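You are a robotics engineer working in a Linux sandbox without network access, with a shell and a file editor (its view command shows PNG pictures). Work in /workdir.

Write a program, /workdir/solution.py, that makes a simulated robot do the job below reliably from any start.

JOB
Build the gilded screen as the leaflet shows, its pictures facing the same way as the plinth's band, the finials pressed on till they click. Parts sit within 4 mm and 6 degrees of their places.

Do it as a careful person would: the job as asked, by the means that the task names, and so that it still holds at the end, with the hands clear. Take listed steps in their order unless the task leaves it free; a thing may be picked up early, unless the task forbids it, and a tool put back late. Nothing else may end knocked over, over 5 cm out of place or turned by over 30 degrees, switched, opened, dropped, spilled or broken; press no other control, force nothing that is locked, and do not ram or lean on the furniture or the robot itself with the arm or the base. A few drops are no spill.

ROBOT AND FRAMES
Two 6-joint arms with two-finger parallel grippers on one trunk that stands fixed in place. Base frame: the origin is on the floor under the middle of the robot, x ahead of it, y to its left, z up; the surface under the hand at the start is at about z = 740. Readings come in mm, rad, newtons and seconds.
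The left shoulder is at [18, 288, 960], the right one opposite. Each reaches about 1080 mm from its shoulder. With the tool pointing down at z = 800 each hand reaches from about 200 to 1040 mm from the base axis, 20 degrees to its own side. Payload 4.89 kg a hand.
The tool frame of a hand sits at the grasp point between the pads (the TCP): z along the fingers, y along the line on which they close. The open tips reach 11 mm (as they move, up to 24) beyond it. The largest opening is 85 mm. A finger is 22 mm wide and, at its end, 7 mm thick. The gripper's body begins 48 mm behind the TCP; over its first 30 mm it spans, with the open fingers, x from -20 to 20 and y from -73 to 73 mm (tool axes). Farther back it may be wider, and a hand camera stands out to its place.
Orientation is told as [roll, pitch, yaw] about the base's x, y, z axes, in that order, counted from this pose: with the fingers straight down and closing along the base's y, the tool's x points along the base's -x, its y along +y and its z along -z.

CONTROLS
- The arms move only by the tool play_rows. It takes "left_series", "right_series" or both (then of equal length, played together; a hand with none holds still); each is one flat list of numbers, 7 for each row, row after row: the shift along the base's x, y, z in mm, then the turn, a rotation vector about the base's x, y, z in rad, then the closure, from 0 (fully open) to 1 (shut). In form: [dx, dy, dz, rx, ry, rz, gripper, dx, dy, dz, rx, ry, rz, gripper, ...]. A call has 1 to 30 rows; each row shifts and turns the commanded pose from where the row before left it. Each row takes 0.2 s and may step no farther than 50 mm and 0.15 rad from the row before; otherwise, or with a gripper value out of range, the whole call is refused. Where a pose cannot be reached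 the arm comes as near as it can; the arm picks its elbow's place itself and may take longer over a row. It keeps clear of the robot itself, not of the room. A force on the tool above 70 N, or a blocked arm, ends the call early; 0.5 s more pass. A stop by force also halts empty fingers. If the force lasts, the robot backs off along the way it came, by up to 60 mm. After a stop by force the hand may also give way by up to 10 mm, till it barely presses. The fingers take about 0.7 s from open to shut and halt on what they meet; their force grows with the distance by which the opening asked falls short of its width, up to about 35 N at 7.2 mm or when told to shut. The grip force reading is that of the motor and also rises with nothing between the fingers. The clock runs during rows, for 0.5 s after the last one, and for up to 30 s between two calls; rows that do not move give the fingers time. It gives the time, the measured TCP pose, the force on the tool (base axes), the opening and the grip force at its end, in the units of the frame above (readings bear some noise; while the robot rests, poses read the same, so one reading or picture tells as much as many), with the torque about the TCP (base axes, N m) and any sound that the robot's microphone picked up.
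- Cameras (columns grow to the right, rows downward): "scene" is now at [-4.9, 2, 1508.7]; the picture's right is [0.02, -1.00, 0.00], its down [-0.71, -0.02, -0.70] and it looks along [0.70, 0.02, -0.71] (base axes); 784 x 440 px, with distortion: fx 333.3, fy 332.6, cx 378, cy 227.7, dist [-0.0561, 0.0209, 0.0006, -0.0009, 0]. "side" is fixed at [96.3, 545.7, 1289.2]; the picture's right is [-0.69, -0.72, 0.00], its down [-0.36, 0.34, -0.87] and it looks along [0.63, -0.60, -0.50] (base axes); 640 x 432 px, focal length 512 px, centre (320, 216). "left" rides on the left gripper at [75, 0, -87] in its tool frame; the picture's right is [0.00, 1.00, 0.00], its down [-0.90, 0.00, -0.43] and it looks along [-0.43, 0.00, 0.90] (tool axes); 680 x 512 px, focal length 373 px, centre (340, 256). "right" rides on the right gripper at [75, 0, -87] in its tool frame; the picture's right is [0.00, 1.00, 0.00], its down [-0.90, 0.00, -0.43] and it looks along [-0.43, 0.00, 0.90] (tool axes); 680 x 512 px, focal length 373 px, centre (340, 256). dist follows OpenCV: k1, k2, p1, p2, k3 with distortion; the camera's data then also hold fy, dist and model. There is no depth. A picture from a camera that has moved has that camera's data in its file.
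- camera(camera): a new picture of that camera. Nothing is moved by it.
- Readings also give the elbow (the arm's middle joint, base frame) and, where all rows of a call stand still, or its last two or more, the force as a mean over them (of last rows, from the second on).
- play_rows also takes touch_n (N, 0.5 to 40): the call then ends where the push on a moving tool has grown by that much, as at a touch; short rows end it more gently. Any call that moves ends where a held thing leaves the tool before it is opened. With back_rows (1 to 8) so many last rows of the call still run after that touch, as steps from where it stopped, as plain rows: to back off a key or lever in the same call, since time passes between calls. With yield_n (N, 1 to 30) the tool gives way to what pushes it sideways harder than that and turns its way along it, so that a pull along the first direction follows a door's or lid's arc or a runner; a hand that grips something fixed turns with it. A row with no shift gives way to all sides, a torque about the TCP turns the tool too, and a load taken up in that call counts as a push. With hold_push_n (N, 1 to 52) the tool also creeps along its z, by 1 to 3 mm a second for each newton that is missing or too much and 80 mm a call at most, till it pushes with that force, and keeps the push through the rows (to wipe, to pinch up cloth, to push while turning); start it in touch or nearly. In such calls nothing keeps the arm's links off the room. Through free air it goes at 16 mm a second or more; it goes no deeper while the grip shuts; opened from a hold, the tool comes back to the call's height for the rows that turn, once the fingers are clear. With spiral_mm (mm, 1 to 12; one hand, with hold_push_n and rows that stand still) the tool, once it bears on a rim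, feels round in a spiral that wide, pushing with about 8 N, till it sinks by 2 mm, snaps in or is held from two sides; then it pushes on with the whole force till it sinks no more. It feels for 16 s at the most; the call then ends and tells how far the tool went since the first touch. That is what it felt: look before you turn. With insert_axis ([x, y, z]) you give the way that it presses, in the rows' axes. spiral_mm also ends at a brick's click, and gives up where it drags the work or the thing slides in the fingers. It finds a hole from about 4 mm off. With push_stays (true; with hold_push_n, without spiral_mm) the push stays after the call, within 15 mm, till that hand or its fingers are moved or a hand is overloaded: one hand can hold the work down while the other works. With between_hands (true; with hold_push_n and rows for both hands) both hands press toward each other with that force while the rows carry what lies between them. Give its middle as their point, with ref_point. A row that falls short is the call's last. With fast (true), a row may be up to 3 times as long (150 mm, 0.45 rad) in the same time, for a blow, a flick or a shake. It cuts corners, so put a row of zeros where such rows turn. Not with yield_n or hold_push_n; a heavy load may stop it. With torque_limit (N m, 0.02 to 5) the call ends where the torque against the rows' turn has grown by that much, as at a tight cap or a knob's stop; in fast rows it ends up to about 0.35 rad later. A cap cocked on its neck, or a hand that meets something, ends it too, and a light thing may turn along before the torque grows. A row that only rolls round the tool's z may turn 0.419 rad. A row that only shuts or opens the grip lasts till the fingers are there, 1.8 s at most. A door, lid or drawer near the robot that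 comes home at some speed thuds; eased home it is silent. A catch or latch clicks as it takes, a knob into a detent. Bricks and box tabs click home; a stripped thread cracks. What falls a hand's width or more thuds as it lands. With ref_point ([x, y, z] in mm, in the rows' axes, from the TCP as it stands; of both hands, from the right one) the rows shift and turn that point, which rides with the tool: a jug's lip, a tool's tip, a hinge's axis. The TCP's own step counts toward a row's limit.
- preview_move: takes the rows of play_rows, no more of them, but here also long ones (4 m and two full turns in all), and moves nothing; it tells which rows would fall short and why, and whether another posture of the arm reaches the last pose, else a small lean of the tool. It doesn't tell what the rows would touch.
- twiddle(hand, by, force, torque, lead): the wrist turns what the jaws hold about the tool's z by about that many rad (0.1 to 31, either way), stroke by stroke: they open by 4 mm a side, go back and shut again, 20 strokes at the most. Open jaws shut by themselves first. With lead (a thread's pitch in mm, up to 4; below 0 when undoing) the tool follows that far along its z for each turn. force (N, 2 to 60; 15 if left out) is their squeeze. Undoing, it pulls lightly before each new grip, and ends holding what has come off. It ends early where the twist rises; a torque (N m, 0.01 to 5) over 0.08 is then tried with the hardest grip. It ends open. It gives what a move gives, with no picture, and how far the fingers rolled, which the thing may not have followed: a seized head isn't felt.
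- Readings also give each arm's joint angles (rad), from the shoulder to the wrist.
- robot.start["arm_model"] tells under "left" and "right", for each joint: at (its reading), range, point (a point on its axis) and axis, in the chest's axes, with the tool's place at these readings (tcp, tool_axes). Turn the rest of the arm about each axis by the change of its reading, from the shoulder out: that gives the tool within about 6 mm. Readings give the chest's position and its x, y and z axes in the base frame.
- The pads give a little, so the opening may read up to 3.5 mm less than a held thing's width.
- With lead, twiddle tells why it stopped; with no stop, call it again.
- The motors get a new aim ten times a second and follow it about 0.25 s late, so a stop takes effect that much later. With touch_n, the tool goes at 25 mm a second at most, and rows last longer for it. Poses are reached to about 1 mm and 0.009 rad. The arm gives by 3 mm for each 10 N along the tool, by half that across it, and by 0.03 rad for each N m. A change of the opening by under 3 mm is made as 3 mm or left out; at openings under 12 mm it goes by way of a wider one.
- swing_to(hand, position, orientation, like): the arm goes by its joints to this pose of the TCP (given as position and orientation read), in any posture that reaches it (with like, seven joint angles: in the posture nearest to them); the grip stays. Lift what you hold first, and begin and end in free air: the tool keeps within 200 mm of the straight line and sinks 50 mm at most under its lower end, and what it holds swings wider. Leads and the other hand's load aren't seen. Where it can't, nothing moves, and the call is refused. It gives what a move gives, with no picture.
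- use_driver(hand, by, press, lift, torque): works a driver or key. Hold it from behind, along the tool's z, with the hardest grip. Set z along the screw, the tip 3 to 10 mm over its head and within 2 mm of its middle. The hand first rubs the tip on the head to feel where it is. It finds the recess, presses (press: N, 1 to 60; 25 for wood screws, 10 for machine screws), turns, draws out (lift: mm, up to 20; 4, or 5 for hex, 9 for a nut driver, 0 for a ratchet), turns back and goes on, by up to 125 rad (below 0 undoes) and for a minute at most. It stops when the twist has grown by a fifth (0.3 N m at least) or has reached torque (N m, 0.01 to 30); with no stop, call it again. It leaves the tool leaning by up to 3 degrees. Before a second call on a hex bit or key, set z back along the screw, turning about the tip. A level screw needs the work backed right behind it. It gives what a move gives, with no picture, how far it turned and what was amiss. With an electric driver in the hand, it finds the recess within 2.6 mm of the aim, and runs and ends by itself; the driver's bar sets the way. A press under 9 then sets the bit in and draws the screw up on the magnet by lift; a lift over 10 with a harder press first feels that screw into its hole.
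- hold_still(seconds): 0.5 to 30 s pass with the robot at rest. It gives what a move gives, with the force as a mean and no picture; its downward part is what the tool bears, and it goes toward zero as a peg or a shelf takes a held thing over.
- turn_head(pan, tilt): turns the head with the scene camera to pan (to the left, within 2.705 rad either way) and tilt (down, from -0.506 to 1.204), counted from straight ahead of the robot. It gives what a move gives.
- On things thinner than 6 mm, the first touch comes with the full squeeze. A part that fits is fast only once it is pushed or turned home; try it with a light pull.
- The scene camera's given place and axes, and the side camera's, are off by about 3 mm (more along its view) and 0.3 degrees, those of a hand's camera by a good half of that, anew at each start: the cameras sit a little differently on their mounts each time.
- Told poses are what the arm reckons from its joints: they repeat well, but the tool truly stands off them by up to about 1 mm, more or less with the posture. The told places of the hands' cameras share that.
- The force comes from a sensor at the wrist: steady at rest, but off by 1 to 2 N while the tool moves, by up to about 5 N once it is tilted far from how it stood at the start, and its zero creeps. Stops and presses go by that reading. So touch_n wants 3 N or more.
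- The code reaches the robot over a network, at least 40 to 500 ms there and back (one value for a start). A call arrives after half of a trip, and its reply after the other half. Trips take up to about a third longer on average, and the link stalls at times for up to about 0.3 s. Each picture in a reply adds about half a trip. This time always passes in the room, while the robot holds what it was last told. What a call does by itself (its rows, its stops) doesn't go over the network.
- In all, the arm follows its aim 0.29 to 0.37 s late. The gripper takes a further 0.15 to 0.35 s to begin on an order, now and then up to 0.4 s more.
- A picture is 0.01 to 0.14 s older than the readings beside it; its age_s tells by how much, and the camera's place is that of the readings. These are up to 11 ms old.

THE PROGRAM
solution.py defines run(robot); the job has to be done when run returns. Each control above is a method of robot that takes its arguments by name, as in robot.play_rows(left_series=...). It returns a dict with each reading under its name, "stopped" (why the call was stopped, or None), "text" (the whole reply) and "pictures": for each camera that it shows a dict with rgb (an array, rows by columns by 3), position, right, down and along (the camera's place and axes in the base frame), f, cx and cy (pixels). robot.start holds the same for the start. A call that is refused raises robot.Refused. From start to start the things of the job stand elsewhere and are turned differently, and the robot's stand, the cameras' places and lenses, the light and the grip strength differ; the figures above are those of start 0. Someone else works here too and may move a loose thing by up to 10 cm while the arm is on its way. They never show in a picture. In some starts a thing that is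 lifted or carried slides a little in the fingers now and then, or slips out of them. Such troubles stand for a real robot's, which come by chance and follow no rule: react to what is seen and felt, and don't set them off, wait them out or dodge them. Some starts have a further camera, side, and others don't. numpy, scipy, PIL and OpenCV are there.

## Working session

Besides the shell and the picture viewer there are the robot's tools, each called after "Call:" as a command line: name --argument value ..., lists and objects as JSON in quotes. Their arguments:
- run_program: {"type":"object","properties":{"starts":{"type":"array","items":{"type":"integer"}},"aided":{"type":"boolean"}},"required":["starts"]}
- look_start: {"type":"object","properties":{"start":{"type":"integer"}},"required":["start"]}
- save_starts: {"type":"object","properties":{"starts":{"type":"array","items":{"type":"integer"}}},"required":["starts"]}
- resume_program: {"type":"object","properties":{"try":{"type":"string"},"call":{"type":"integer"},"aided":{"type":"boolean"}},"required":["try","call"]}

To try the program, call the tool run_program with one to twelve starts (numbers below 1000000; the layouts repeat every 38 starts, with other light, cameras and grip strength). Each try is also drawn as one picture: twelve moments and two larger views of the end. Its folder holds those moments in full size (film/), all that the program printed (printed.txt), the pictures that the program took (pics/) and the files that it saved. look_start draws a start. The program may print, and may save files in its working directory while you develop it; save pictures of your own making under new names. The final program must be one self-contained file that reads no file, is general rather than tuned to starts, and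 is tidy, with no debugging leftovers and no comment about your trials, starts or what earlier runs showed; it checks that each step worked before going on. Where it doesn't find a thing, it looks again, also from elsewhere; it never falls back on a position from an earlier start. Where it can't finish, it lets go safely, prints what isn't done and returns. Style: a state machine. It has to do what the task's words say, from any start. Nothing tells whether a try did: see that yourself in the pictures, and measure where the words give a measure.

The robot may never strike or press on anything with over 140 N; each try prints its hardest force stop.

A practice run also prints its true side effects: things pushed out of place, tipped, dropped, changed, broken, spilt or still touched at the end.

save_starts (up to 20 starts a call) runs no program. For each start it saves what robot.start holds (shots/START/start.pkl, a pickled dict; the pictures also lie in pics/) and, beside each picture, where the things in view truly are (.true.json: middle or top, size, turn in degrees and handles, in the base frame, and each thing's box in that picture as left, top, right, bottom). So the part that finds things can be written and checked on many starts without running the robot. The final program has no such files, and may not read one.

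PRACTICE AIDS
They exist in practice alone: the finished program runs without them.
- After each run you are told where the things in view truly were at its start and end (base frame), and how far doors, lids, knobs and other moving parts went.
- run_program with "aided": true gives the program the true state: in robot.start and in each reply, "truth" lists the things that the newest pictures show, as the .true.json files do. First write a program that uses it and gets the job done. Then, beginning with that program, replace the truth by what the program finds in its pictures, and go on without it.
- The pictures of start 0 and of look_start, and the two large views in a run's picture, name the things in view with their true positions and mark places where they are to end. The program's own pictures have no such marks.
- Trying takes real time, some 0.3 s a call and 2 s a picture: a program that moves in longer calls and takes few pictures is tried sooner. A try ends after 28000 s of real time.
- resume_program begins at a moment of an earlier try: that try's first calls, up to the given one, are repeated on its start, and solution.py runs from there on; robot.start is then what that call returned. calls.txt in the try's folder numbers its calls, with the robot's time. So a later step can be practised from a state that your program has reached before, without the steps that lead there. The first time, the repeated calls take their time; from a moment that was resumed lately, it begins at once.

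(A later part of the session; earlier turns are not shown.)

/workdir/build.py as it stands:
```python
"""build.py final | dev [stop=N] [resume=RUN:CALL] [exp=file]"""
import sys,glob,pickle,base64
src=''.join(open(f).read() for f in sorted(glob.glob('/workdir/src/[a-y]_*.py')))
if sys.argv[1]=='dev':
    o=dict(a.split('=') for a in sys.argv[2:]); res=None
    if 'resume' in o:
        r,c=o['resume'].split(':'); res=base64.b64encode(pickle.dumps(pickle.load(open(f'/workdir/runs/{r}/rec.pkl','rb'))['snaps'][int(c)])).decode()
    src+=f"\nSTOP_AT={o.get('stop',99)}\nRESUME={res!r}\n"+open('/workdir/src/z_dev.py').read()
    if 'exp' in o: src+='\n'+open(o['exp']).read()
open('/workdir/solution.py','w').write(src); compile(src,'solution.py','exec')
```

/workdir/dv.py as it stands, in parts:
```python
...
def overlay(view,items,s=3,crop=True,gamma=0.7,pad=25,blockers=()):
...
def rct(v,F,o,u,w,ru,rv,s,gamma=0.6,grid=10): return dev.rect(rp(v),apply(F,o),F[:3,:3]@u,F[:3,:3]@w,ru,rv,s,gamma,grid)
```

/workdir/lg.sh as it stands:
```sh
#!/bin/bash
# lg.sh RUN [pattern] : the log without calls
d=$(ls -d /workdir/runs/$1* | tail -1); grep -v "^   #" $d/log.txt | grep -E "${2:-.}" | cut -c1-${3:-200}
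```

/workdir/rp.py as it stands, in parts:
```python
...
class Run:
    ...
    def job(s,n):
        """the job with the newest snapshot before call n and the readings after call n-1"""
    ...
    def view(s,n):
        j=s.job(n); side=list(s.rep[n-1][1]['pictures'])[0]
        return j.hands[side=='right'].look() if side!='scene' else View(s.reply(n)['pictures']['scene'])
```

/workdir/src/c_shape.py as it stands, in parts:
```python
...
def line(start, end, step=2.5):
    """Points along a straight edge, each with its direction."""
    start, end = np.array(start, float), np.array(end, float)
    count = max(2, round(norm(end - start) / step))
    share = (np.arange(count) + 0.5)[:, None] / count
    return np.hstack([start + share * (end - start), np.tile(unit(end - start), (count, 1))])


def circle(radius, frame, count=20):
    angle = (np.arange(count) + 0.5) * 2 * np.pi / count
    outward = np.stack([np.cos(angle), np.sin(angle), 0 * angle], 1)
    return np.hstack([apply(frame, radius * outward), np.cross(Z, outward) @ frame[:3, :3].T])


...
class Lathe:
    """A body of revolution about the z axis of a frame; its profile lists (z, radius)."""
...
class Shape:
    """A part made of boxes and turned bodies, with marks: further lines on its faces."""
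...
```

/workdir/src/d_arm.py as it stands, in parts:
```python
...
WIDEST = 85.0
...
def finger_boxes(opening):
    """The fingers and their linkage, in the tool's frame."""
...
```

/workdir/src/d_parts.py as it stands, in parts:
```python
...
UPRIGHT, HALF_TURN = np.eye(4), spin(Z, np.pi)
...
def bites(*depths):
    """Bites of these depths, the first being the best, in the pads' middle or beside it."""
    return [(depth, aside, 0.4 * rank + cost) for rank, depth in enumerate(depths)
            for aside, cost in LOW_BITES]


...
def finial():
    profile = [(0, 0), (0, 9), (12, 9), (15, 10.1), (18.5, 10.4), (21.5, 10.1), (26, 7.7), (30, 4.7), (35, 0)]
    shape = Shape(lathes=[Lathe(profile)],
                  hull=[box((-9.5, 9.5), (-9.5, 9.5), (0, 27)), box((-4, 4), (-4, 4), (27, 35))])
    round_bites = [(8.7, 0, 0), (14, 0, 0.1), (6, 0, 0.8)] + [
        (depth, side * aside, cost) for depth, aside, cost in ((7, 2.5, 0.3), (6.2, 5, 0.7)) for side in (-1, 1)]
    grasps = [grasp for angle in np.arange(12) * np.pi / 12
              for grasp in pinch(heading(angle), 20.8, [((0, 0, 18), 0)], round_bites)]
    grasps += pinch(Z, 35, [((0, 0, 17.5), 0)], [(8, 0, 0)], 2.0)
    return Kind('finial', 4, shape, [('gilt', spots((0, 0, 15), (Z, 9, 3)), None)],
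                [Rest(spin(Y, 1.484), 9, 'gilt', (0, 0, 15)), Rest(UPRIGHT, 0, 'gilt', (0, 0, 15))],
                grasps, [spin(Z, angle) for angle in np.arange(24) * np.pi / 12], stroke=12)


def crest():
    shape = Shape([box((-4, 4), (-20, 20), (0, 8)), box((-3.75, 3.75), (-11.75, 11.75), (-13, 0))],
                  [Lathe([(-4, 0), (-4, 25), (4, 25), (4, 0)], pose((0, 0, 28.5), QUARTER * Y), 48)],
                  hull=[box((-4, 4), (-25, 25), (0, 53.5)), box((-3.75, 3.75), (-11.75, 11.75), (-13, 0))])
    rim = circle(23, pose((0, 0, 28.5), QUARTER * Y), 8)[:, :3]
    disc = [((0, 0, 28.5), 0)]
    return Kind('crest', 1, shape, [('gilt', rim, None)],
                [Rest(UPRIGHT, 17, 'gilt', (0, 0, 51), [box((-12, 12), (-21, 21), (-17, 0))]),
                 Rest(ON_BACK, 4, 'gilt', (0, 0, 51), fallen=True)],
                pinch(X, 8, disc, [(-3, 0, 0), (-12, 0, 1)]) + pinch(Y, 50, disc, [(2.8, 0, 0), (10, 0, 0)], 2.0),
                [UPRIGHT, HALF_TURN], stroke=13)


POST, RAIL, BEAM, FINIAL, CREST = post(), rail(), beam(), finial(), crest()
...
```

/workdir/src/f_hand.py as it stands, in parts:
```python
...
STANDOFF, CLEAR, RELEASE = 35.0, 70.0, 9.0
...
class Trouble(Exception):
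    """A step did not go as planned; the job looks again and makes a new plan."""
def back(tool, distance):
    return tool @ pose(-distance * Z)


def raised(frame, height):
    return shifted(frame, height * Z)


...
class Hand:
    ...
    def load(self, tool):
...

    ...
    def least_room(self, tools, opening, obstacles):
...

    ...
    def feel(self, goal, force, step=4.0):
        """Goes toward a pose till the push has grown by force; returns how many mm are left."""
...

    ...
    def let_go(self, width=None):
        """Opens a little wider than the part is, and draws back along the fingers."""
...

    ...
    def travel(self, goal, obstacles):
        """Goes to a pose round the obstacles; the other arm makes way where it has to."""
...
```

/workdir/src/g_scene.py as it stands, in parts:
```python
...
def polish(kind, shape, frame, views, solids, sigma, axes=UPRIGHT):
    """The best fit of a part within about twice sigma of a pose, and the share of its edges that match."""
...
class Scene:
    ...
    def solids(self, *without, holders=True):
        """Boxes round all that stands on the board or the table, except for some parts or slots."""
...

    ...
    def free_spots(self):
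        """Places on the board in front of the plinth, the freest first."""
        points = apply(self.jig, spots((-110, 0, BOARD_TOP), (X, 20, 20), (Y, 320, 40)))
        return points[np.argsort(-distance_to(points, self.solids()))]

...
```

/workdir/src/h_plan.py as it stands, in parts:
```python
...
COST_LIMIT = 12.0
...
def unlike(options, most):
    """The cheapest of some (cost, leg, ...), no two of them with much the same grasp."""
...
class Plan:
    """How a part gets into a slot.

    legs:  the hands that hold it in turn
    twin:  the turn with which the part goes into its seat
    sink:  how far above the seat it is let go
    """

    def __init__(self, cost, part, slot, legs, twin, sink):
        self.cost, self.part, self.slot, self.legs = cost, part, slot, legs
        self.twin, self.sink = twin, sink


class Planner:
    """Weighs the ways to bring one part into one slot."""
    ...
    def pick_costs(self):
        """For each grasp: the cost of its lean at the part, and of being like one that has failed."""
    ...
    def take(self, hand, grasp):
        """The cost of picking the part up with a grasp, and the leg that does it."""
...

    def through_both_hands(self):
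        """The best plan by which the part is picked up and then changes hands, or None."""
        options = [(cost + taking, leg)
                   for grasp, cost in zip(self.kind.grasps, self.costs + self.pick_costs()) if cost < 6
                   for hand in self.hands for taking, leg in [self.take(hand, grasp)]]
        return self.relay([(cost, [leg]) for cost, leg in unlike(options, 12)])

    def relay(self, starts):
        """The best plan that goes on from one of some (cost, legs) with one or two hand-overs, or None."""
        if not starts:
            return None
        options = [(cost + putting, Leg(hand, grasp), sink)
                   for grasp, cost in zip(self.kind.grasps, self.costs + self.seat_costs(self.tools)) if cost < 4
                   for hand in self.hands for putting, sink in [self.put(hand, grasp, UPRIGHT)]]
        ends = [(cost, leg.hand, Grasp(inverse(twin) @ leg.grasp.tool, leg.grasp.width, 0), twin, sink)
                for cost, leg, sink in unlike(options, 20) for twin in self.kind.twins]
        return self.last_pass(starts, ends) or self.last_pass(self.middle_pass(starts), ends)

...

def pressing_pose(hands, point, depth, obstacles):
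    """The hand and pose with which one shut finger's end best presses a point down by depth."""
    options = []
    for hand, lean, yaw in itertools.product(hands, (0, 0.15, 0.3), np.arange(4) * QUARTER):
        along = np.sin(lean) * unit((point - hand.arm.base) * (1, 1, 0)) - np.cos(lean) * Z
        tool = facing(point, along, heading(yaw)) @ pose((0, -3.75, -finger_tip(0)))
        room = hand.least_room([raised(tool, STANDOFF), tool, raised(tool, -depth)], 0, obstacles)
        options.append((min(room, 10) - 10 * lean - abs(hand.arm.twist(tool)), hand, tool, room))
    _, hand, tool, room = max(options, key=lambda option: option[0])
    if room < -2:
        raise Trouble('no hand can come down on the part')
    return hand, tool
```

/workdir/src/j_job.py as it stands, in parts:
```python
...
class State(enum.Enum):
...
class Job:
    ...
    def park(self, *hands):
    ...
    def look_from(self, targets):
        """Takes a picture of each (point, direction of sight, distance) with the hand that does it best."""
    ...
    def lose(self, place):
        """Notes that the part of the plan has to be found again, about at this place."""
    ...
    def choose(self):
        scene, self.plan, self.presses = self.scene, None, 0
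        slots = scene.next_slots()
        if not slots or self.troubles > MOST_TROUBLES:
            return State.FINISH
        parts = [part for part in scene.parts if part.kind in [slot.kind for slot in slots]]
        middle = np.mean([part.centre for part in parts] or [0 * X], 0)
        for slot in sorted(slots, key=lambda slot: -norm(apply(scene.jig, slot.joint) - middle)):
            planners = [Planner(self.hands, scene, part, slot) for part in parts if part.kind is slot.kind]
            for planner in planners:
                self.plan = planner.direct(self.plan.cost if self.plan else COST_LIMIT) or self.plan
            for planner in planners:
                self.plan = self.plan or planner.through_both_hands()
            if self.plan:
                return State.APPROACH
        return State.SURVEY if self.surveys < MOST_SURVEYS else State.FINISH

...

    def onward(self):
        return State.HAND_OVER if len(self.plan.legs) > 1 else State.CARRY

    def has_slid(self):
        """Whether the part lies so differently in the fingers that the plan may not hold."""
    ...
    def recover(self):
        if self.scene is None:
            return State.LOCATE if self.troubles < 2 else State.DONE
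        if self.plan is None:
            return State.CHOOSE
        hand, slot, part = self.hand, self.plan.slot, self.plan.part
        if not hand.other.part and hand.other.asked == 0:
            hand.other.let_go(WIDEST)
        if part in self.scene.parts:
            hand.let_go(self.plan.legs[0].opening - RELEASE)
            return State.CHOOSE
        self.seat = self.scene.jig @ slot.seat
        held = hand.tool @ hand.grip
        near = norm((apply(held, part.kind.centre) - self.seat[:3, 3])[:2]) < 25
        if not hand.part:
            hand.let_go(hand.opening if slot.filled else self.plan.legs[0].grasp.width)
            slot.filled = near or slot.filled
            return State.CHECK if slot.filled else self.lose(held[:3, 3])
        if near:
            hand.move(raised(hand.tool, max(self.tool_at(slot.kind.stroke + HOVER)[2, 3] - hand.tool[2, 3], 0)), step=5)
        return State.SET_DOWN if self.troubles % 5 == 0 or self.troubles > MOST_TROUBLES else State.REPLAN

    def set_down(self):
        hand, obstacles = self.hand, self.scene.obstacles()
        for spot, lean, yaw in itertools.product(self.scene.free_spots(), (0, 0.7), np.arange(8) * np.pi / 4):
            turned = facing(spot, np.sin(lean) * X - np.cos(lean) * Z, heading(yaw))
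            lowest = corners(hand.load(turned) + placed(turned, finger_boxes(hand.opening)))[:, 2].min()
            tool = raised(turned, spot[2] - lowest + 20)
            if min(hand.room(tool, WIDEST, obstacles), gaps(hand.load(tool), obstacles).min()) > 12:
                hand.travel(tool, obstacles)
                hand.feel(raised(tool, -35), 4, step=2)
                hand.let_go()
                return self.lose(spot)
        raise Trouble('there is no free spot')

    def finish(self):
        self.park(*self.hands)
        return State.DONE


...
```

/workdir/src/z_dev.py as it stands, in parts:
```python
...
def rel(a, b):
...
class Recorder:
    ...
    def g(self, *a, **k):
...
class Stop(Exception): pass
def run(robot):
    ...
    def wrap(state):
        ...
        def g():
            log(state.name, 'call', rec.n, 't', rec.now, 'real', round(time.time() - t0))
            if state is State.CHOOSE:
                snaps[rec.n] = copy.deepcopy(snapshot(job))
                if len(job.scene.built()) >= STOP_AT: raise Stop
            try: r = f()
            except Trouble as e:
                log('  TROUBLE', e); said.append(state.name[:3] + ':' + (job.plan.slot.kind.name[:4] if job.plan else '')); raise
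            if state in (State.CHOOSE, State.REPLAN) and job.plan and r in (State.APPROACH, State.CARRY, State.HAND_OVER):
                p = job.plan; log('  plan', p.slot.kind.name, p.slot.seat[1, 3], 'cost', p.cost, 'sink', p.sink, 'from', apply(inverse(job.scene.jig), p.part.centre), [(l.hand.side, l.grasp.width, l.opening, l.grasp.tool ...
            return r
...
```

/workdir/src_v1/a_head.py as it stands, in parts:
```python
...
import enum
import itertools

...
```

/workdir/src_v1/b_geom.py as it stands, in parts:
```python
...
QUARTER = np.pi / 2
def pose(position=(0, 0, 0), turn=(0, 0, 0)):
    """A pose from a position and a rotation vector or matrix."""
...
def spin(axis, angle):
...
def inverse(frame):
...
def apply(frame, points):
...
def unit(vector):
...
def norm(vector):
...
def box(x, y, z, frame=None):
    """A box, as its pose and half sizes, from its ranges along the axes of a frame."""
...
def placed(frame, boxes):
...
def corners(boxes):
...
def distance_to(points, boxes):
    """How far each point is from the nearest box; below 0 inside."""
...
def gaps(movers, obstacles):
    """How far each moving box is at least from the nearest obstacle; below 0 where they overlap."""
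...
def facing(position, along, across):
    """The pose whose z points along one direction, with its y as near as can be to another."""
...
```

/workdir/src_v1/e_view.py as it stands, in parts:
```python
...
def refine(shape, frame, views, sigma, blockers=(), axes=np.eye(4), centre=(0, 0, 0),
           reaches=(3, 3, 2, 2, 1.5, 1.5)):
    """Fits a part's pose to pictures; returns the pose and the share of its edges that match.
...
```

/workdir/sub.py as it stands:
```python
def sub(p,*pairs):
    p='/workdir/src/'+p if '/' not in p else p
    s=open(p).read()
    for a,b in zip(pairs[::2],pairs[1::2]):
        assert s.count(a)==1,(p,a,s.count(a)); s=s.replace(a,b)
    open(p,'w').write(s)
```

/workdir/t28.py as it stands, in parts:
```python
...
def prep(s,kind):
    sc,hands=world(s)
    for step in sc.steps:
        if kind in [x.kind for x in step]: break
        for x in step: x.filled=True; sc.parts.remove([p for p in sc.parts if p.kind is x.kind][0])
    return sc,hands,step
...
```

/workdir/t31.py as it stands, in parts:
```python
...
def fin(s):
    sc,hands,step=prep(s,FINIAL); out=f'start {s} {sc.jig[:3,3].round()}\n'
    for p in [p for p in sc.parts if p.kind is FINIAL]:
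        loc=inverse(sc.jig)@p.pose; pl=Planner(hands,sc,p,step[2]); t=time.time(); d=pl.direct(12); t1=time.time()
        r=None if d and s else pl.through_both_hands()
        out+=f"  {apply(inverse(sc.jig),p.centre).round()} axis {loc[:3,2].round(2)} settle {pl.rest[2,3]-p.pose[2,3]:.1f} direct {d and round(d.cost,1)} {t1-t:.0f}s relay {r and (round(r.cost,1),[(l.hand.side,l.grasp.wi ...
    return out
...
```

```bash
cd /workdir && python - <<'E'
from sub import sub
sub('d_parts.py',"[((0, 0, 17.5), 0)], [(8, 0, 0)], 2.0)","[((0, 0, 17.5), 0)], bites(8, 6) + [(6, 7, 1), (6, -7, 1)], 2.0)")
sub('g_scene.py',"        return points[np.argsort(-distance_to(points, self.solids()))]",
"        freedom = np.minimum(distance_to(points, self.solids()), 70) - 0.02 * np.abs(points[:, 1])\n        return points[np.argsort(-freedom)]")
sub('h_plan.py','''    twin:  the turn with which the part goes into its seat
''','''    twin:  the turn with which the part goes into its seat; None if it is only laid down elsewhere
''','''    def through_both_hands(self):
        """The best plan by which the part is picked up and then changes hands, or None."""
        options = [(cost + taking, leg)
                   for grasp, cost in zip(self.kind.grasps, self.costs + self.pick_costs()) if cost < 6
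                   for hand in self.hands for taking, leg in [self.take(hand, grasp)]]
        return self.relay([(cost, [leg]) for cost, leg in unlike(options, 12)])
''','''    @functools.cached_property
    def starts(self):
        """Some good ways to pick the part up, as (cost, legs), the best first."""
        options = [(cost + taking, leg)
                   for grasp, cost in zip(self.kind.grasps, self.costs + self.pick_costs()) if cost < 9
                   for hand in self.hands for taking, leg in [self.take(hand, grasp)]]
        return [(cost, [leg]) for cost, leg in unlike(options, 12)]

    def aside(self):
        """A plan that only takes the part out of a tight spot, or None."""
        return next((Plan(cost, self.part, self.slot, legs, None, 0) for cost, legs in self.starts), None)
''',"        if not starts:\n            return None\n","        if not starts or self.kind is FINIAL:\n            return None\n",
'''def pressing_pose(''','''def resting_pose(hand, scene):
    """A pose of the tool at which its part lies on a free spot, steadily if that can be."""
    kind, obstacles = hand.part.kind, scene.obstacles()
    steady = [rest.frame @ twin @ inverse(hand.grip) for rest in kind.rests if not rest.holder for twin in kind.twins]
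    turns = sorted(steady, key=lambda tool: tool[2, 2])[:2] + [facing(0 * X, -Z, Y), facing(0 * X, unit(X - Z), Y)]
    for turn, spot, yaw in itertools.product(turns, scene.free_spots()[:20], (0, 1, -1, 2, -2, 3, -3, 4)):
        tool = pose(spot, yaw * np.pi / 4 * Z) @ pose(turn=turn[:3, :3])
        tips = corners(placed(tool, finger_boxes(hand.opening)))
        tool = raised(tool, spot[2] - np.vstack([apply(tool @ hand.grip, kind.shape.points), tips])[:, 2].min())
        above = raised(tool, 20)
        if min(hand.least_room([above, back(above, CLEAR)], WIDEST, obstacles), gaps(hand.load(above), obstacles).min()) > 12:
            return tool
    raise Trouble('there is no free spot')


def pressing_pose(''')
sub('a_head.py',"import itertools","import functools\nimport itertools")
s=open('src/j_job.py').read()
a=s.index("    def set_down(self):"); b=s.index("    def finish(self):")
s=s[:a]+'''    def set_down(self):
        hand, part = self.hand, self.plan.part
        tool = resting_pose(hand, self.scene)
        hand.travel(raised(tool, 20), self.scene.obstacles())
        hand.feel(raised(tool, -12), 4, step=1.5)
        place = apply(hand.tool @ hand.grip, part.kind.centre)
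        hand.let_go()
        return self.lose(place)

'''+s[b:]
open('src/j_job.py','w').write(s)
sub('j_job.py',"""        for slot in sorted(slots, key=lambda slot: -norm(apply(scene.jig, slot.joint) - middle)):
            planners = [Planner(self.hands, scene, part, slot) for part in parts if part.kind is slot.kind]
            for planner in planners:
                self.plan = planner.direct(self.plan.cost if self.plan else COST_LIMIT) or self.plan
            for planner in planners:
                self.plan = self.plan or planner.through_both_hands()
            if self.plan:
                return State.APPROACH
""","""        slots.sort(key=lambda slot: -norm(apply(scene.jig, slot.joint) - middle))
        self.plan = best_plan([[Planner(self.hands, scene, part, slot) for part in parts if part.kind is slot.kind]
                               for slot in slots])
        if self.plan:
            return State.APPROACH
""","""    def onward(self):
        return State""","""    def onward(self):
        if self.plan.twin is None:
            return State.SET_DOWN
        return State""",
"        near = norm((apply(held, part.kind.centre) - self.seat[:3, 3])[:2]) < 25","        near = self.plan.twin is not None and norm((apply(held, part.kind.centre) - self.seat[:3, 3])[:2]) < 25")
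sub('h_plan.py','''def resting_pose(''','''def best_plan(planners):
    """The plan for the first slot that has one, given each slot's planners; else one that moves a part aside."""
    for rivals in planners:
        plan = None
        for planner in rivals:
            plan = planner.direct(plan.cost if plan else COST_LIMIT) or plan
        for planner in rivals:
            plan = plan or planner.relay(planner.starts)
        if plan:
            return plan
    return next(filter(None, (planner.aside() for rivals in planners for planner in rivals)), None)


def resting_pose(''')
sub('z_dev.py',"(State.APPROACH, State.CARRY, State.HAND_OVER)","(State.APPROACH, State.CARRY, State.HAND_OVER)")
sub('/workdir/t31.py',"r=None if d and s else pl.through_both_hands()","r=None if d else pl.aside()")
sub('/workdir/t28.py',"sc.parts.remove([p for p in sc.parts if p.kind is x.kind][0])","sc.parts=[p for p in sc.parts if p.kind is not x.kind]")
E
OMP_NUM_THREADS=1 timeout 570 python t31.py 2 20 37 1 3 | grep -E "start|direct None"
cat > x3.py <<'E'
_direct = Planner.direct
FORCED = set()
def direct(self, limit):
    if self.kind is CREST: return None
    if self.kind is FINIAL and 'f' not in FORCED: return None
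    return _direct(self, limit)
Planner.direct = direct
_aside = Planner.aside
def aside(self):
    FORCED.add('f')
    self.costs = np.array([0 if g.width > 30 else 20 for g in self.kind.grasps]); del self.starts
    return _aside(self)
Planner.aside = aside
def experiment(job):
    job.park(*job.hands)
    job.look_from([(apply(job.scene.jig, (0, 0, 140)), unit(np.array(s)), d) for s, d in (((1, 0, -0.4), 300), ((-0.45, -0.5, -0.9), 220), ((-0.45, 0.5, -0.9), 220))])
E
python build.py dev stop=19 resume=013_start0:205 exp=x3.py
```

```text
start 2 [765.  55. 781.]
  [-72. 107. -21.] axis [ 0.2  -0.97  0.16] settle 1.6 direct None 2s relay (np.float64(5.1), [('left', 35)]) 2s
start 20 [665.   5. 782.]
  [-188.  325.  -33.] axis [-0.31  0.94  0.15] settle 1.4 direct None 2s relay (np.float64(4.9), [('left', 35)]) 3s
start 37 [664.  55. 781.]
  [-193.  135.  -32.] axis [ 0.11 -0.99  0.13] settle 0.7 direct None 3s relay (np.float64(3.9), [('left', 35)]) 3s
start 1 [716. -45. 781.]
  [-194.  234.  -33.] axis [0.72 0.68 0.12] settle 1.2 direct None 2s relay None 3s
start 3 [714. -95. 781.]
  [-189.  224.  -32.] axis [-0.42 -0.9   0.15] settle 1.3 direct None 3s relay (np.float64(5.5), [('left', 35)]) 3s
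```

Call:
resume_program --try "013_start0" --call 753

```text
start 0: the program ran to its end; ended at 2013 s after 159 calls; force stops 0; side effects: none; picture: runs/014_start0/film.png
truly, at the start (base frame, mm): grooved post middle [794.0, 315.0, 848.0], turned -90.0 degrees; grooved post middle [794.0, 260.0, 848.0], turned -90.0 degrees; grooved post middle [794.0, 205.0, 848.0], turned -90.0 degrees; grooved post middle [794.0, 150.0, 848.0], turned -90.0 degrees; short green panel middle [754.0, -390.0, 776.0], turned -90.0 degrees; gilded rail middle [657.0, 160.0, 760.0], turned -162.0 degrees; short green panel middle [699.0, -290.0, 776.0], turned -90.0 degrees; gilded rail middle [659.0, 238.0, 760.0], turned 178.0 degrees; short green panel middle [699.0, -390.0, 776.0], turned -90.0 degrees; gilded rail middle [728.0, 163.0, 760.0], turned -87.0 degrees; lily panel middle [809.0, -390.0, 792.0], turned -90.0 degrees; olive panel middle [754.0, -290.0, 792.0], turned -90.0 degrees; star panel middle [809.0, -290.0, 792.0], turned -90.0 degrees; top beam middle [568.0, -164.0, 761.0], turned -97.0 degrees; sun crest middle [639.0, -390.0, 789.0], turned -90.0 degrees; acorn finial middle [558.0, 330.0, 763.0], turned 111.0 degrees
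truly, at the end (base frame, mm): grooved post middle [714.0, -4.0, 852.0], turned -90.0 degrees; grooved post middle [714.0, 78.0, 852.0], turned 90.0 degrees; grooved post middle [715.0, -86.0, 852.0], turned -90.0 degrees; grooved post middle [715.0, -168.0, 852.0], turned 90.0 degrees; short green panel middle [715.0, -127.0, 802.0], turned -90.0 degrees; gilded rail middle [714.0, -46.0, 830.0], turned 90.0 degrees; short green panel middle [714.0, 37.0, 802.0], turned -90.0 degrees; gilded rail middle [715.0, -127.0, 830.0], turned 90.0 degrees; short green panel middle [714.0, -45.0, 802.0], turned -90.0 degrees; gilded rail middle [714.0, 37.0, 830.0], turned -89.0 degrees; lily panel middle [714.0, 37.0, 874.0], turned -89.0 degrees; olive panel middle [715.0, -46.0, 874.0], turned -89.0 degrees; star panel middle [715.0, -127.0, 874.0], turned -90.0 degrees; top beam middle [714.0, -46.0, 921.0], turned -90.0 degrees; sun crest middle [714.0, -46.0, 951.0], turned -90.0 degrees; acorn finial middle [715.0, -168.0, 948.0], turned 160.0 degrees
built 19 calls 159 t 2013 real 583
```

```bash
cd /workdir && ./lg.sh 014 "plan|measure|inhand|TROU|PRINT|search|SURVEY|SEARCH|PRESS|HAND|SET" 260 | sed 's/ anchor .*//' | head -40; awk '/^HAND_OVER/,/^CARRY/' runs/014_start0/log.txt | cut -c1-150; python - <<'E'
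import glob,cv2,numpy as np
f=sorted(glob.glob('/workdir/runs/014_start0/pics/*.png'))[-3:]
cv2.imwrite('/workdir/v/a.png',cv2.resize(np.hstack([cv2.imread(x) for x in f]),None,fx=.75,fy=.75,interpolation=cv2.INTER_AREA))
E
```

```text
  plan finial 41.0 cost 1.58 sink 0 from [-122.8 249.6 -21.7] [('left', 35, 57, [-17.0, 7.0, 17.5], [1.0, 0.0, 0.0])]
SET_DOWN call 8 t 1606.4 real 23
  PRINT Looking for the finial again.
SEARCH call 12 t 1616.5 real 40
  search finial False [([-133.0, 33.0, -19.0], 0.53)] 2s
  plan finial 41.0 cost 2.96 sink 0 from [-133.3 33.1 -18.8] [('left', 20.8, 42.8, [-15.8, 0.0, 24.8], [0.97, -0.0, -0.26])]
  measure 2 q 0.59 off [-0.8 -0.5 24.6 1.2 -0.5] moved [-0.3 -0.3 1.7 0.5 1.1 0.1]
  measure 2 q 0.58 off [0.2 0.0 16.2 0.5 -0.9] moved [0.3 0.0 0.2 0.7 0.6 0.0]
  measure 2 q 0.6 off [-0.4 -0.0 0.9 -0.6 -0.3] moved [-0.2 -0.2 0.6 0.3 -0.6 0.0]
  plan crest 0.0 cost 5.83 sink 0 from [-72.2 -344.2 11.4] [('right', 8, 30, [0.0, 0.0, 55.6], [0.0, 0.0, -1.0]), ('left', 8, 26, [0.0, 9.3, -6.4], [0.0, -0.26, 0.97]), ('right', 8, 26, [0.0, -13.6, 52.0], [0.0, 0.5, -0.87])]
HAND_OVER call 58 t 1748.9 real 234
  inhand q 0.57 [0.5 3.1 6.9 0.5 -0.1 0.1]
  plan crest 0.0 cost 1.31 sink 0 from [-117.5 42.0 291.7] [('right', 7.6, None, [-0.5, -2.7, 48.8], [-0.0, -0.01, -1.0])]
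  measure 2 q 0.57 off [0.9 1.8 19.4 -0.8 -1.2 0.0] moved [-2.3 1.3 -7.9 0.8 1.3 0.1]
  plan crest 0.0 cost 1.46 sink 0 from [-119.2 45.3 291.7] [('right', 7.6, None, [0.4, -3.2, 56.7], [0.02, -0.02, -1.0])]
  measure 2 q 0.42 off [-0.5 -0.4 25.1 0.8 -0.4 -0.3] moved [0.2 1.4 -0.6 -0.6 0.2 -0.4]
  measure 2 q 0.48 off [-0.0 -0.5 17.1 1.0 0.7 -0.3] moved [-0.0 4.5 -0.4 -0.8 -1.0 -0.6]
  plan crest 0.0 cost 1.71 sink 0 from [-119.7 51.1 291.7] [('right', 7.6, None, [1.2, -10.4, 57.5], [0.01, 0.0, -1.0])]
  measure 2 q 0.43 off [0.0 0.8 28.6 0.1 0.2 -0.1] moved [0.3 1.2 1.7 0.3 -0.0 -0.3]
  measure 2 q 0.45 off [0.1 -1.0 17.5 -0.1 0.4 -0.8] moved [0.1 0.2 -0.5 0.3 -0.2 -0.7]
  measure 2 q 0.43 off [-0.8 -6.0 -1.1 -1.7 1.0 3.9] moved [0.7 -5.1 1.0 1.7 -1.0 4.0]
  PRINT The crest does not sit; taking it again.
  plan crest 0.0 cost 5.9 sink 0 from [-0.9 -5.4 173.8] [('left', 8, 30, [0.0, 0.0, 55.6], [0.0, 0.0, -1.0]), ('right', 8, 26, [0.0, 9.3, -6.4], [0.0, -0.26, 0.97]), ('left', 8, 26, [0.0, -13.6, 52.0], [-0.0, 0.5, -0.87])]
HAND_OVER call 108 t 1878.5 real 437
  inhand q 0.56 [-1.9 -1.6 2.5 -0.1 1.6 0.3]
HAND_OVER call 120 t 1917.7 real 480
  inhand q 0.58 [-0.3 -0.1 -1.2 -1.7 -0.6 -0.2]
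  measure 2 q 0.55 off [3.4 -0.4 27.4 -1.8 -0.0 0.2] moved [0.6 1.5 2.0 1.6 0.0 0.5]
  measure 2 q 0.54 off [-0.4 0.4 16.1 0.0 1.4 -0.1] moved [0.7 0.4 -1.1 0.3 -1.4 -0.4]
  measure 2 q 0.59 off [1.1 0.7 0.1 0.8 -0.7 0.7] moved [-1.1 -0.6 -0.5 -0.8 0.7 0.8]
HAND_OVER call 58 t 1748.9 real 234
   #59 l 16 rows [-160.0 474.0 109.0]  -> [469.8 469.8 1080.8] F [0.4 0.1 0.1] w 30.4  
   #60 r 29 rows [-59.0 371.0 210.0]  -> [582.0 -20.7 1075.9] F [-1.4 -3.8 2.2] w 7.6  
   #61 l 19 rows [98.1 -196.2 -5.6]  -> [569.0 274.3 1074.6] F [0.8 2.0 0.6] w 26.4  
   #62 l 19 rows [92.9 -185.8 -5.4]  -> [661.9 88.5 1069.8] F [0.4 3.0 1.6] w 26.4  
   #63 camera {'camera': 'left'}
   #64 camera {'camera': 'right'}
  inhand q 0.57 [0.5 3.1 6.9 0.5 -0.1 0.1]
REPLAN call 64 t 1768.9 real 258
  plan crest 0.0 cost 1.31 sink 0 from [-117.5 42.0 291.7] [('right', 7.6, None, [-0.5, -2.7, 48.8], [-0.0, -0.01, -1.0])]
CARRY call 64 t 1768.9 real 258
HAND_OVER call 108 t 1878.5 real 437
   #109 l 25 rows [-47.4 36.2 22.4]  -> [668.3 -12.8 1048.1] F [0.7 1.9 0.9] w 7.6  
   #110 l 25 rows [-45.6 34.8 21.6]  -> [623.1 21.5 1069.6] F [0.7 3.6 1.5] w 7.6  
   #111 r 21 rows [63.0 403.0 26.0]  -> [532.7 -67.5 1105.6] F [-1.0 -3.9 2.4] w 26.4  
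   #112 camera {'camera': 'right'}
   #113 camera {'camera': 'left'}
  inhand q 0.56 [-1.9 -1.6 2.5 -0.1 1.6 0.3]
   #114 r 6 rows [29.0 22.0 -8.0]  -> [562.2 -44.8 1098.3] F [-0.8 -3.8 2.3] w 26.4  
   #115 r 13 rows [24.0 22.0 -12.0] {'touch_n': 5} -> [586.4 -24.1 1086.6] F [-1.4 -3.9 2.7] w 26.4  
   #116 r 2 rows [0.0 0.0 0.0]  -> [586.0 -23.7 1085.9] F [-3.4 -3.4 2.4] w 7.9  
   #117 l 2 rows [0.0 0.0 0.0]  -> [622.9 21.4 1069.3] F [0.2 3.3 1.9] w 16.3  
   #118 l 6 rows [40.0 56.0 -12.0]  -> [662.3 77.6 1057.4] F [0.2 3.2 1.8] w 16.3  
   #119 l 22 rows [-100.6 205.3 12.0]  -> [561.6 282.1 1068.5] F [0.3 1.8 0.5] w 16.3  
   #120 l 21 rows [-91.4 186.7 11.0]  -> [469.1 468.3 1078.5] F [0.3 0.0 0.7] w 16.3  
HAND_OVER call 120 t 1917.7 real 480
   #121 r 26 rows [-4.0 1.0 -3.0]  -> [581.4 -23.8 1083.9] F [-1.0 -3.6 2.9] w 7.9  
   #122 l 21 rows [193.0 -389.0 -22.0]  -> [662.3 78.9 1056.7] F [0.1 3.2 2.0] w 26.4  
   #123 camera {'camera': 'left'}
   #124 camera {'camera': 'right'}
  inhand q 0.58 [-0.3 -0.1 -1.2 -1.7 -0.6 -0.2]
   #125 l 6 rows [-21.0 -32.0 4.0]  -> [641.2 47.5 1059.9] F [0.3 4.0 2.1] w 26.4  
   #126 l 13 rows [-20.0 -28.0 7.0] {'touch_n': 5} -> [620.5 19.3 1067.3] F [0.5 3.8 1.4] w 26.4  
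   #127 l 2 rows [0.0 0.0 0.0]  -> [620.6 19.3 1067.3] F [0.6 4.1 1.4] w 7.6  
   #128 r 2 rows [0.0 0.0 0.0]  -> [581.2 -23.6 1083.7] F [-1.0 -3.9 2.6] w 16.8  
   #129 r 6 rows [-49.0 -45.0 22.0]  -> [532.8 -68.5 1105.9] F [-0.9 -3.5 2.5] w 16.8  
   #130 r 21 rows [-63.0 -402.0 -26.0]  -> [469.3 -470.7 1079.5] F [-0.4 -0.9 2.0] w 16.8  
CARRY call 130 t 1946.0 real 512
```

View /workdir/v/a.png

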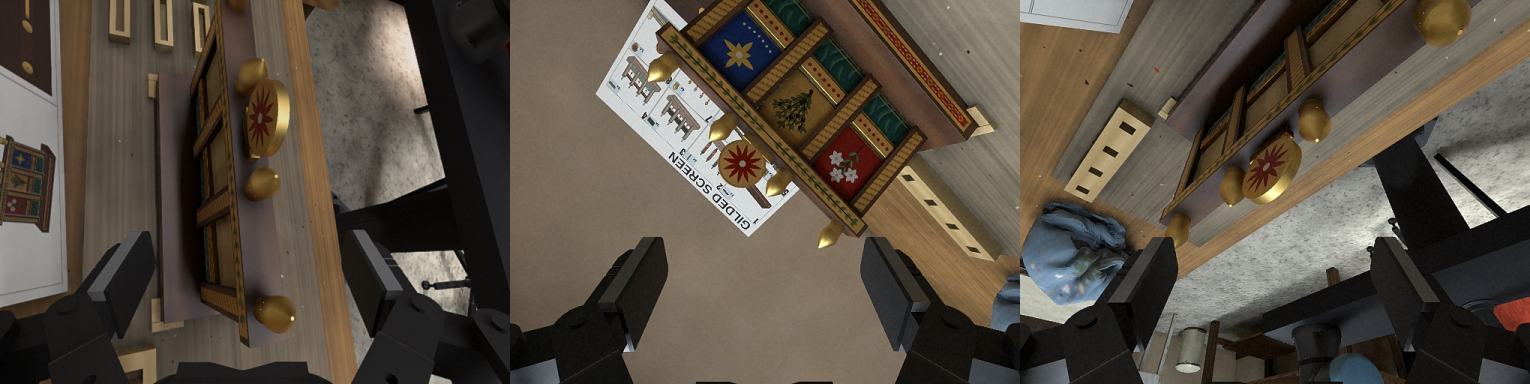

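```bash
cd /workdir && cat > t32.py <<'E'
from rp import *
r=Run('014'); cams=sorted(r.files); print(cams[-16:])
ims=[]
for n in (cams[-2],cams[-5],cams[-4],123):
    v=r.view(n); j=r.job(n); sc=j.scene; seat=sc.jig@sc.steps[-1][0].seat
    if n==123:
        fr=j.hands[1].tool@inverse(facing((0,9.3,-6.4),unit(np.array([0,-.26,.97])),X))
        fr=max([polish(CREST,CREST.shape,j.hands[1].tool@inverse(facing((0,9.3,-6.4),unit(np.array([0,-.26,.97])),s*X)),[v],[],[2,2,2,.05,.05,.05]) for s in(1,-1)],key=lambda f:f[1])
    else: fr=polish(CREST,CREST.shape,seat,[v],sc.solids(),[2,2,2,.02,.02,.02])
    print(n,fr[1],rel(seat,fr[0]).round(1)); im=overlay(v,[(CREST.shape,fr[0])],s=4,pad=12,gamma=.8,blockers=sc.solids() if n!=123 else ())
    ims.append(cv2.resize(im,None,fx=420/im.shape[0],fy=420/im.shape[0]))
cv2.imwrite('v/a.png',np.hstack(ims))
E
python t32.py
```

```text
[98, 100, 104, 112, 113, 123, 124, 135, 136, 139, 140, 148, 149, 153, 156, 158]
156 0.7135152014081437 [ 2.4  0.1  0.8 -2.4  2.7 -0. ]
148 0.7055655017823278 [-4.8  0.5 -4.2 -0.   0.6 -1. ]
149 0.7845390399553629 [ 0.2 -0.6  0.2  0.   0.1 -0.1]
123 0.6525892330868799 [-133.3   27.5  153.2 -131.5   -2.7  -71.1]
```

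View /workdir/v/a.png

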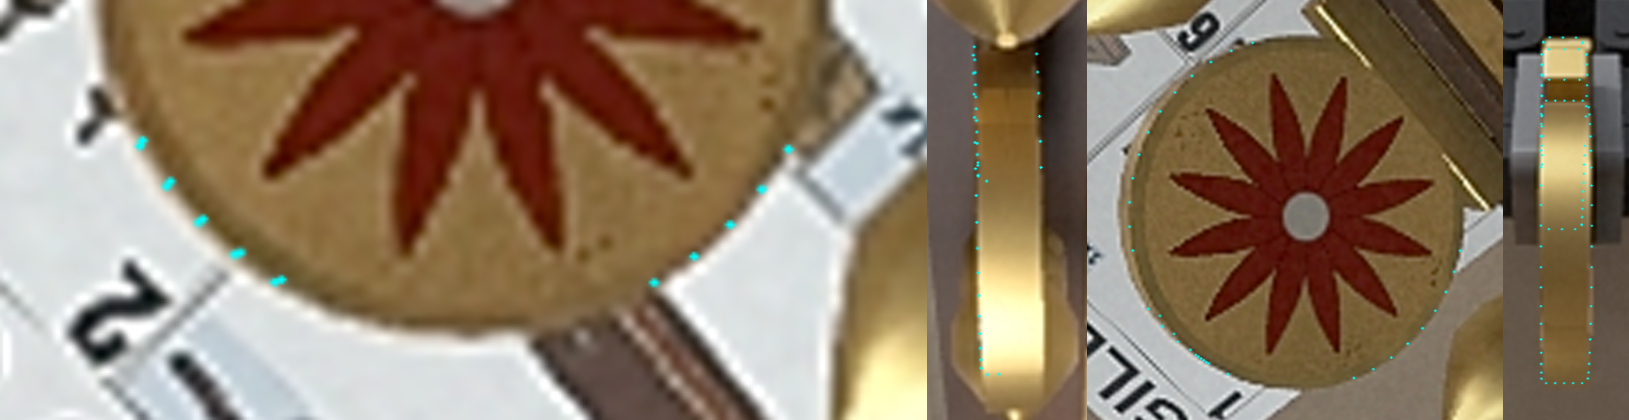

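```bash
cd /workdir && cat > t32.py <<'E'
from rp import *
r=Run('014'); ims=[]
for n,z in ((156,0),(149,0),(140,17),(153,0)):
    v=r.view(n); j=r.job(n); sc=j.scene; sl=sc.steps[-1][0]; sl.filled=False; seat=sc.jig@sl.seat
    fr=polish(CREST,CREST.shape,raised(seat,z),[v],sc.solids(),[2,2,2,.01,.01,.01])
    print(n,fr[1],rel(seat,fr[0]).round(1), unit(seat[:3,3]-v.eye).round(2))
    if n!=153: ims.append(rct(v,fr[0],(-4,0,0),-Y,Z,(-32,32),(-18,58),6,.8,5))
    else: ims.append(cv2.resize(overlay(v,[(CREST.shape,fr[0])],s=4,pad=20,gamma=.8,blockers=sc.solids()),(330,ims[0].shape[0])))
cv2.imwrite('v/a.png',np.hstack(ims))
E
python t32.py
```

```text
156 0.6679093032197411 [ 2.8  1.7  0.9  0.   0.1 -0. ] [ 0.96  0.   -0.28]
149 0.7832820267191085 [ 0.2 -0.6  0.2  0.   0.  -0. ] [ 0.92  0.25 -0.32]
140 0.6933319224635062 [-0.8  0.3 16.6  0.2  0.1 -0. ] [ 0.92  0.25 -0.32]
153 0.6457550743728643 [ 0.1  1.9 -3.5  0.1 -0.6 -0.4] [-0.38 -0.41 -0.83]
```

View /workdir/v/a.png

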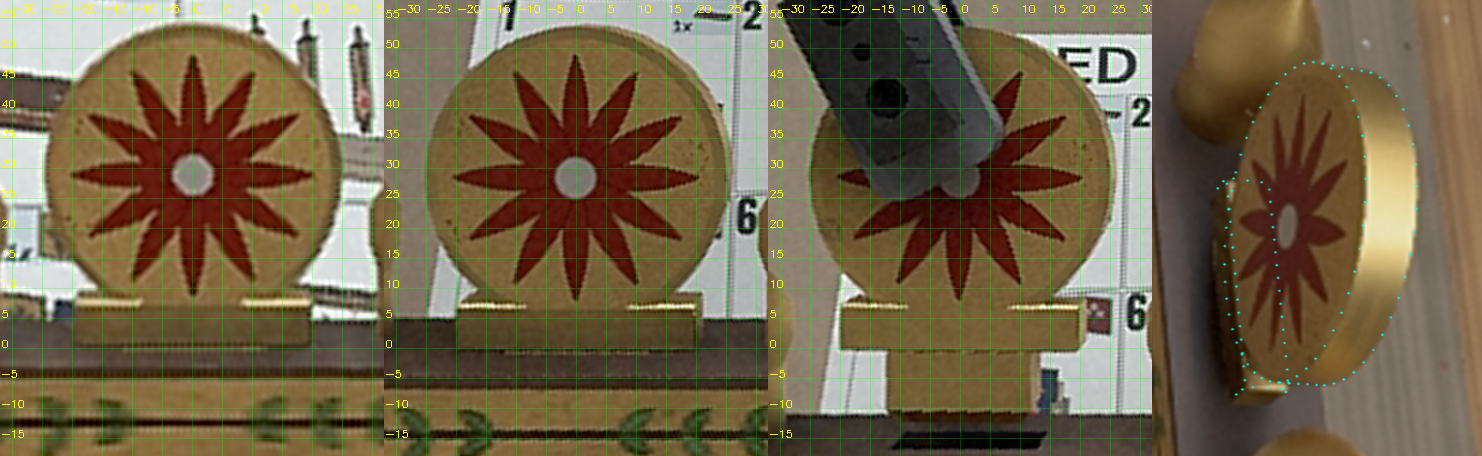

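```bash
cd /workdir && cat > t33.py <<'E'
from rp import *
def shape(t,h,mid,ten):
    disc=pose((0,0,mid),QUARTER*Y); turns=[disc@spin(Z,a) for a in np.arange(12)*np.pi/6]
    rays=[line(apply(turn,(12.5,side*2.3,face)),apply(turn,(20,side*0.2,face)),2.5) for turn in turns for side in(-1,1) for face in(-4,4)]
    return Shape([box((-t,t),(-20,20),(0,h)),box((-4,4),(-12,12),(-ten,0))],[Lathe([(-4,0),(-4,25),(4,25),(4,0)],disc,60)],rays,[box((-24,24),(-6.4,6.4),(-4,4),turn) for turn in turns[:6]],hull=CREST.shape.hull)
r=Run('014'); D=[]
for n,z in ((156,0),(149,0),(140,17),(153,0),(158,0)):
    v=r.view(n); j=r.job(n); sc=j.scene; sl=sc.steps[-1][0]; sl.filled=False; seat=sc.jig@sl.seat
    D.append((v,sc.solids(),polish(CREST,shape(4,8,28.5,12),raised(seat,z),[v],sc.solids(),[2,2,2,.01,.01,.01])[0]))
for a in [(4,8,28.5,12),(5,8,28.5,12),(6,8,28.5,12),(5,7,28.5,12),(4,7,28.5,12),(5,7,28,12),(5,7,29,12),(5,8,29,12),(6,8,29,12),(6,7,28,12),(5,6,28,12),(5,7,28.5,13),(5,7,28.5,14)]:
    sh=shape(*a); q=[refine(sh,f,[v],[1,1,1,.01,.01,.01],s)[1] for v,s,f in D]; print(a,np.round(q,2),np.mean(q).round(3))
E
python t33.py
```

```text
(4, 8, 28.5, 12) [0.77 0.79 0.74 0.75 0.74] 0.759
(5, 8, 28.5, 12) [0.78 0.79 0.72 0.77 0.78] 0.768
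(6, 8, 28.5, 12) [0.8  0.72 0.73 0.71 0.72] 0.736
(5, 7, 28.5, 12) [0.81 0.8  0.71 0.74 0.75] 0.762
(4, 7, 28.5, 12) [0.78 0.79 0.76 0.78 0.77] 0.775
(5, 7, 28, 12) [0.76 0.76 0.73 0.75 0.77] 0.753
(5, 7, 29, 12) [0.83 0.78 0.72 0.73 0.74] 0.761
(5, 8, 29, 12) [0.8  0.77 0.71 0.76 0.78] 0.764
(6, 8, 29, 12) [0.8  0.71 0.69 0.72 0.73] 0.728
(6, 7, 28, 12) [0.77 0.78 0.7  0.72 0.72] 0.74
(5, 6, 28, 12) [0.8  0.79 0.74 0.73 0.74] 0.758
(5, 7, 28.5, 13) [0.81 0.8  0.71 0.74 0.75] 0.762
(5, 7, 28.5, 14) [0.81 0.8  0.72 0.74 0.75] 0.763
```

```bash
cd /workdir && python - <<'E'
from sub import sub
sub('d_parts.py','''    shape = Shape([box((-4, 4), (-20, 20), (0, 8)), box((-3.75, 3.75), (-11.75, 11.75), (-13, 0))],
                  [Lathe([(-4, 0), (-4, 25), (4, 25), (4, 0)], pose((0, 0, 28.5), QUARTER * Y), 48)],
                  hull=[box((-4, 4), (-25, 25), (0, 53.5)), box((-3.75, 3.75), (-11.75, 11.75), (-13, 0))])
    rim = circle(23, pose((0, 0, 28.5), QUARTER * Y), 8)[:, :3]
''','''    sun, tenon = pose((0, 0, 28.5), QUARTER * Y), box((-4, 4), (-12, 12), (-12, 0))
    turns = [sun @ spin(Z, angle) for angle in np.arange(12) * np.pi / 6]
    rays = [line(apply(turn, (12.5, 2.3 * side, face)), apply(turn, (20, 0.2 * side, face)))
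            for turn in turns for side in (-1, 1) for face in (-4, 4)]
    shape = Shape([box((-4.5, 4.5), (-20, 20), (0, 7.5)), tenon], [Lathe([(-4, 0), (-4, 25), (4, 25), (4, 0)], sun, 60)],
                  rays, [box((-24, 24), (-6.4, 6.4), (-4, 4), turn) for turn in turns[:6]],
                  hull=[box((-4, 4), (-25, 25), (0, 53.5)), tenon])
    rim = circle(23, sun, 8)[:, :3]
''',"[UPRIGHT, HALF_TURN], stroke=13)","[UPRIGHT, HALF_TURN], stroke=12)")
E
OMP_NUM_THREADS=1 python t24.py 009_start0; python build.py dev
```

```text
multiprocessing.pool.RemoteTraceback: 
"""
Traceback (most recent call last):
  File "/workdir/t24.py", line 18, in survey
    r,s,sc,V=setup(name); g=sc.ground(); T=truth(s); out=f'{s} n{len(V)}:'
             ~~~~~^^^^^^
  File "/workdir/t24.py", line 8, in setup
    cor=[calibrate(st['pictures'][h.side],h.tool,h.opening) for h in j.hands]
         ^^^^^^^^^
NameError: name 'calibrate' is not defined
"""

The above exception was the direct cause of the following exception:

Traceback (most recent call last):
  File "/workdir/t24.py", line 31, in <module>
    for o in Pool(2).imap(survey,sys.argv[1:]): print(o)
             ~~~~~~~~~~~~^^^^^^^^^^^^^^^^^^^^^
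NameError: name 'calibrate' is not defined
```

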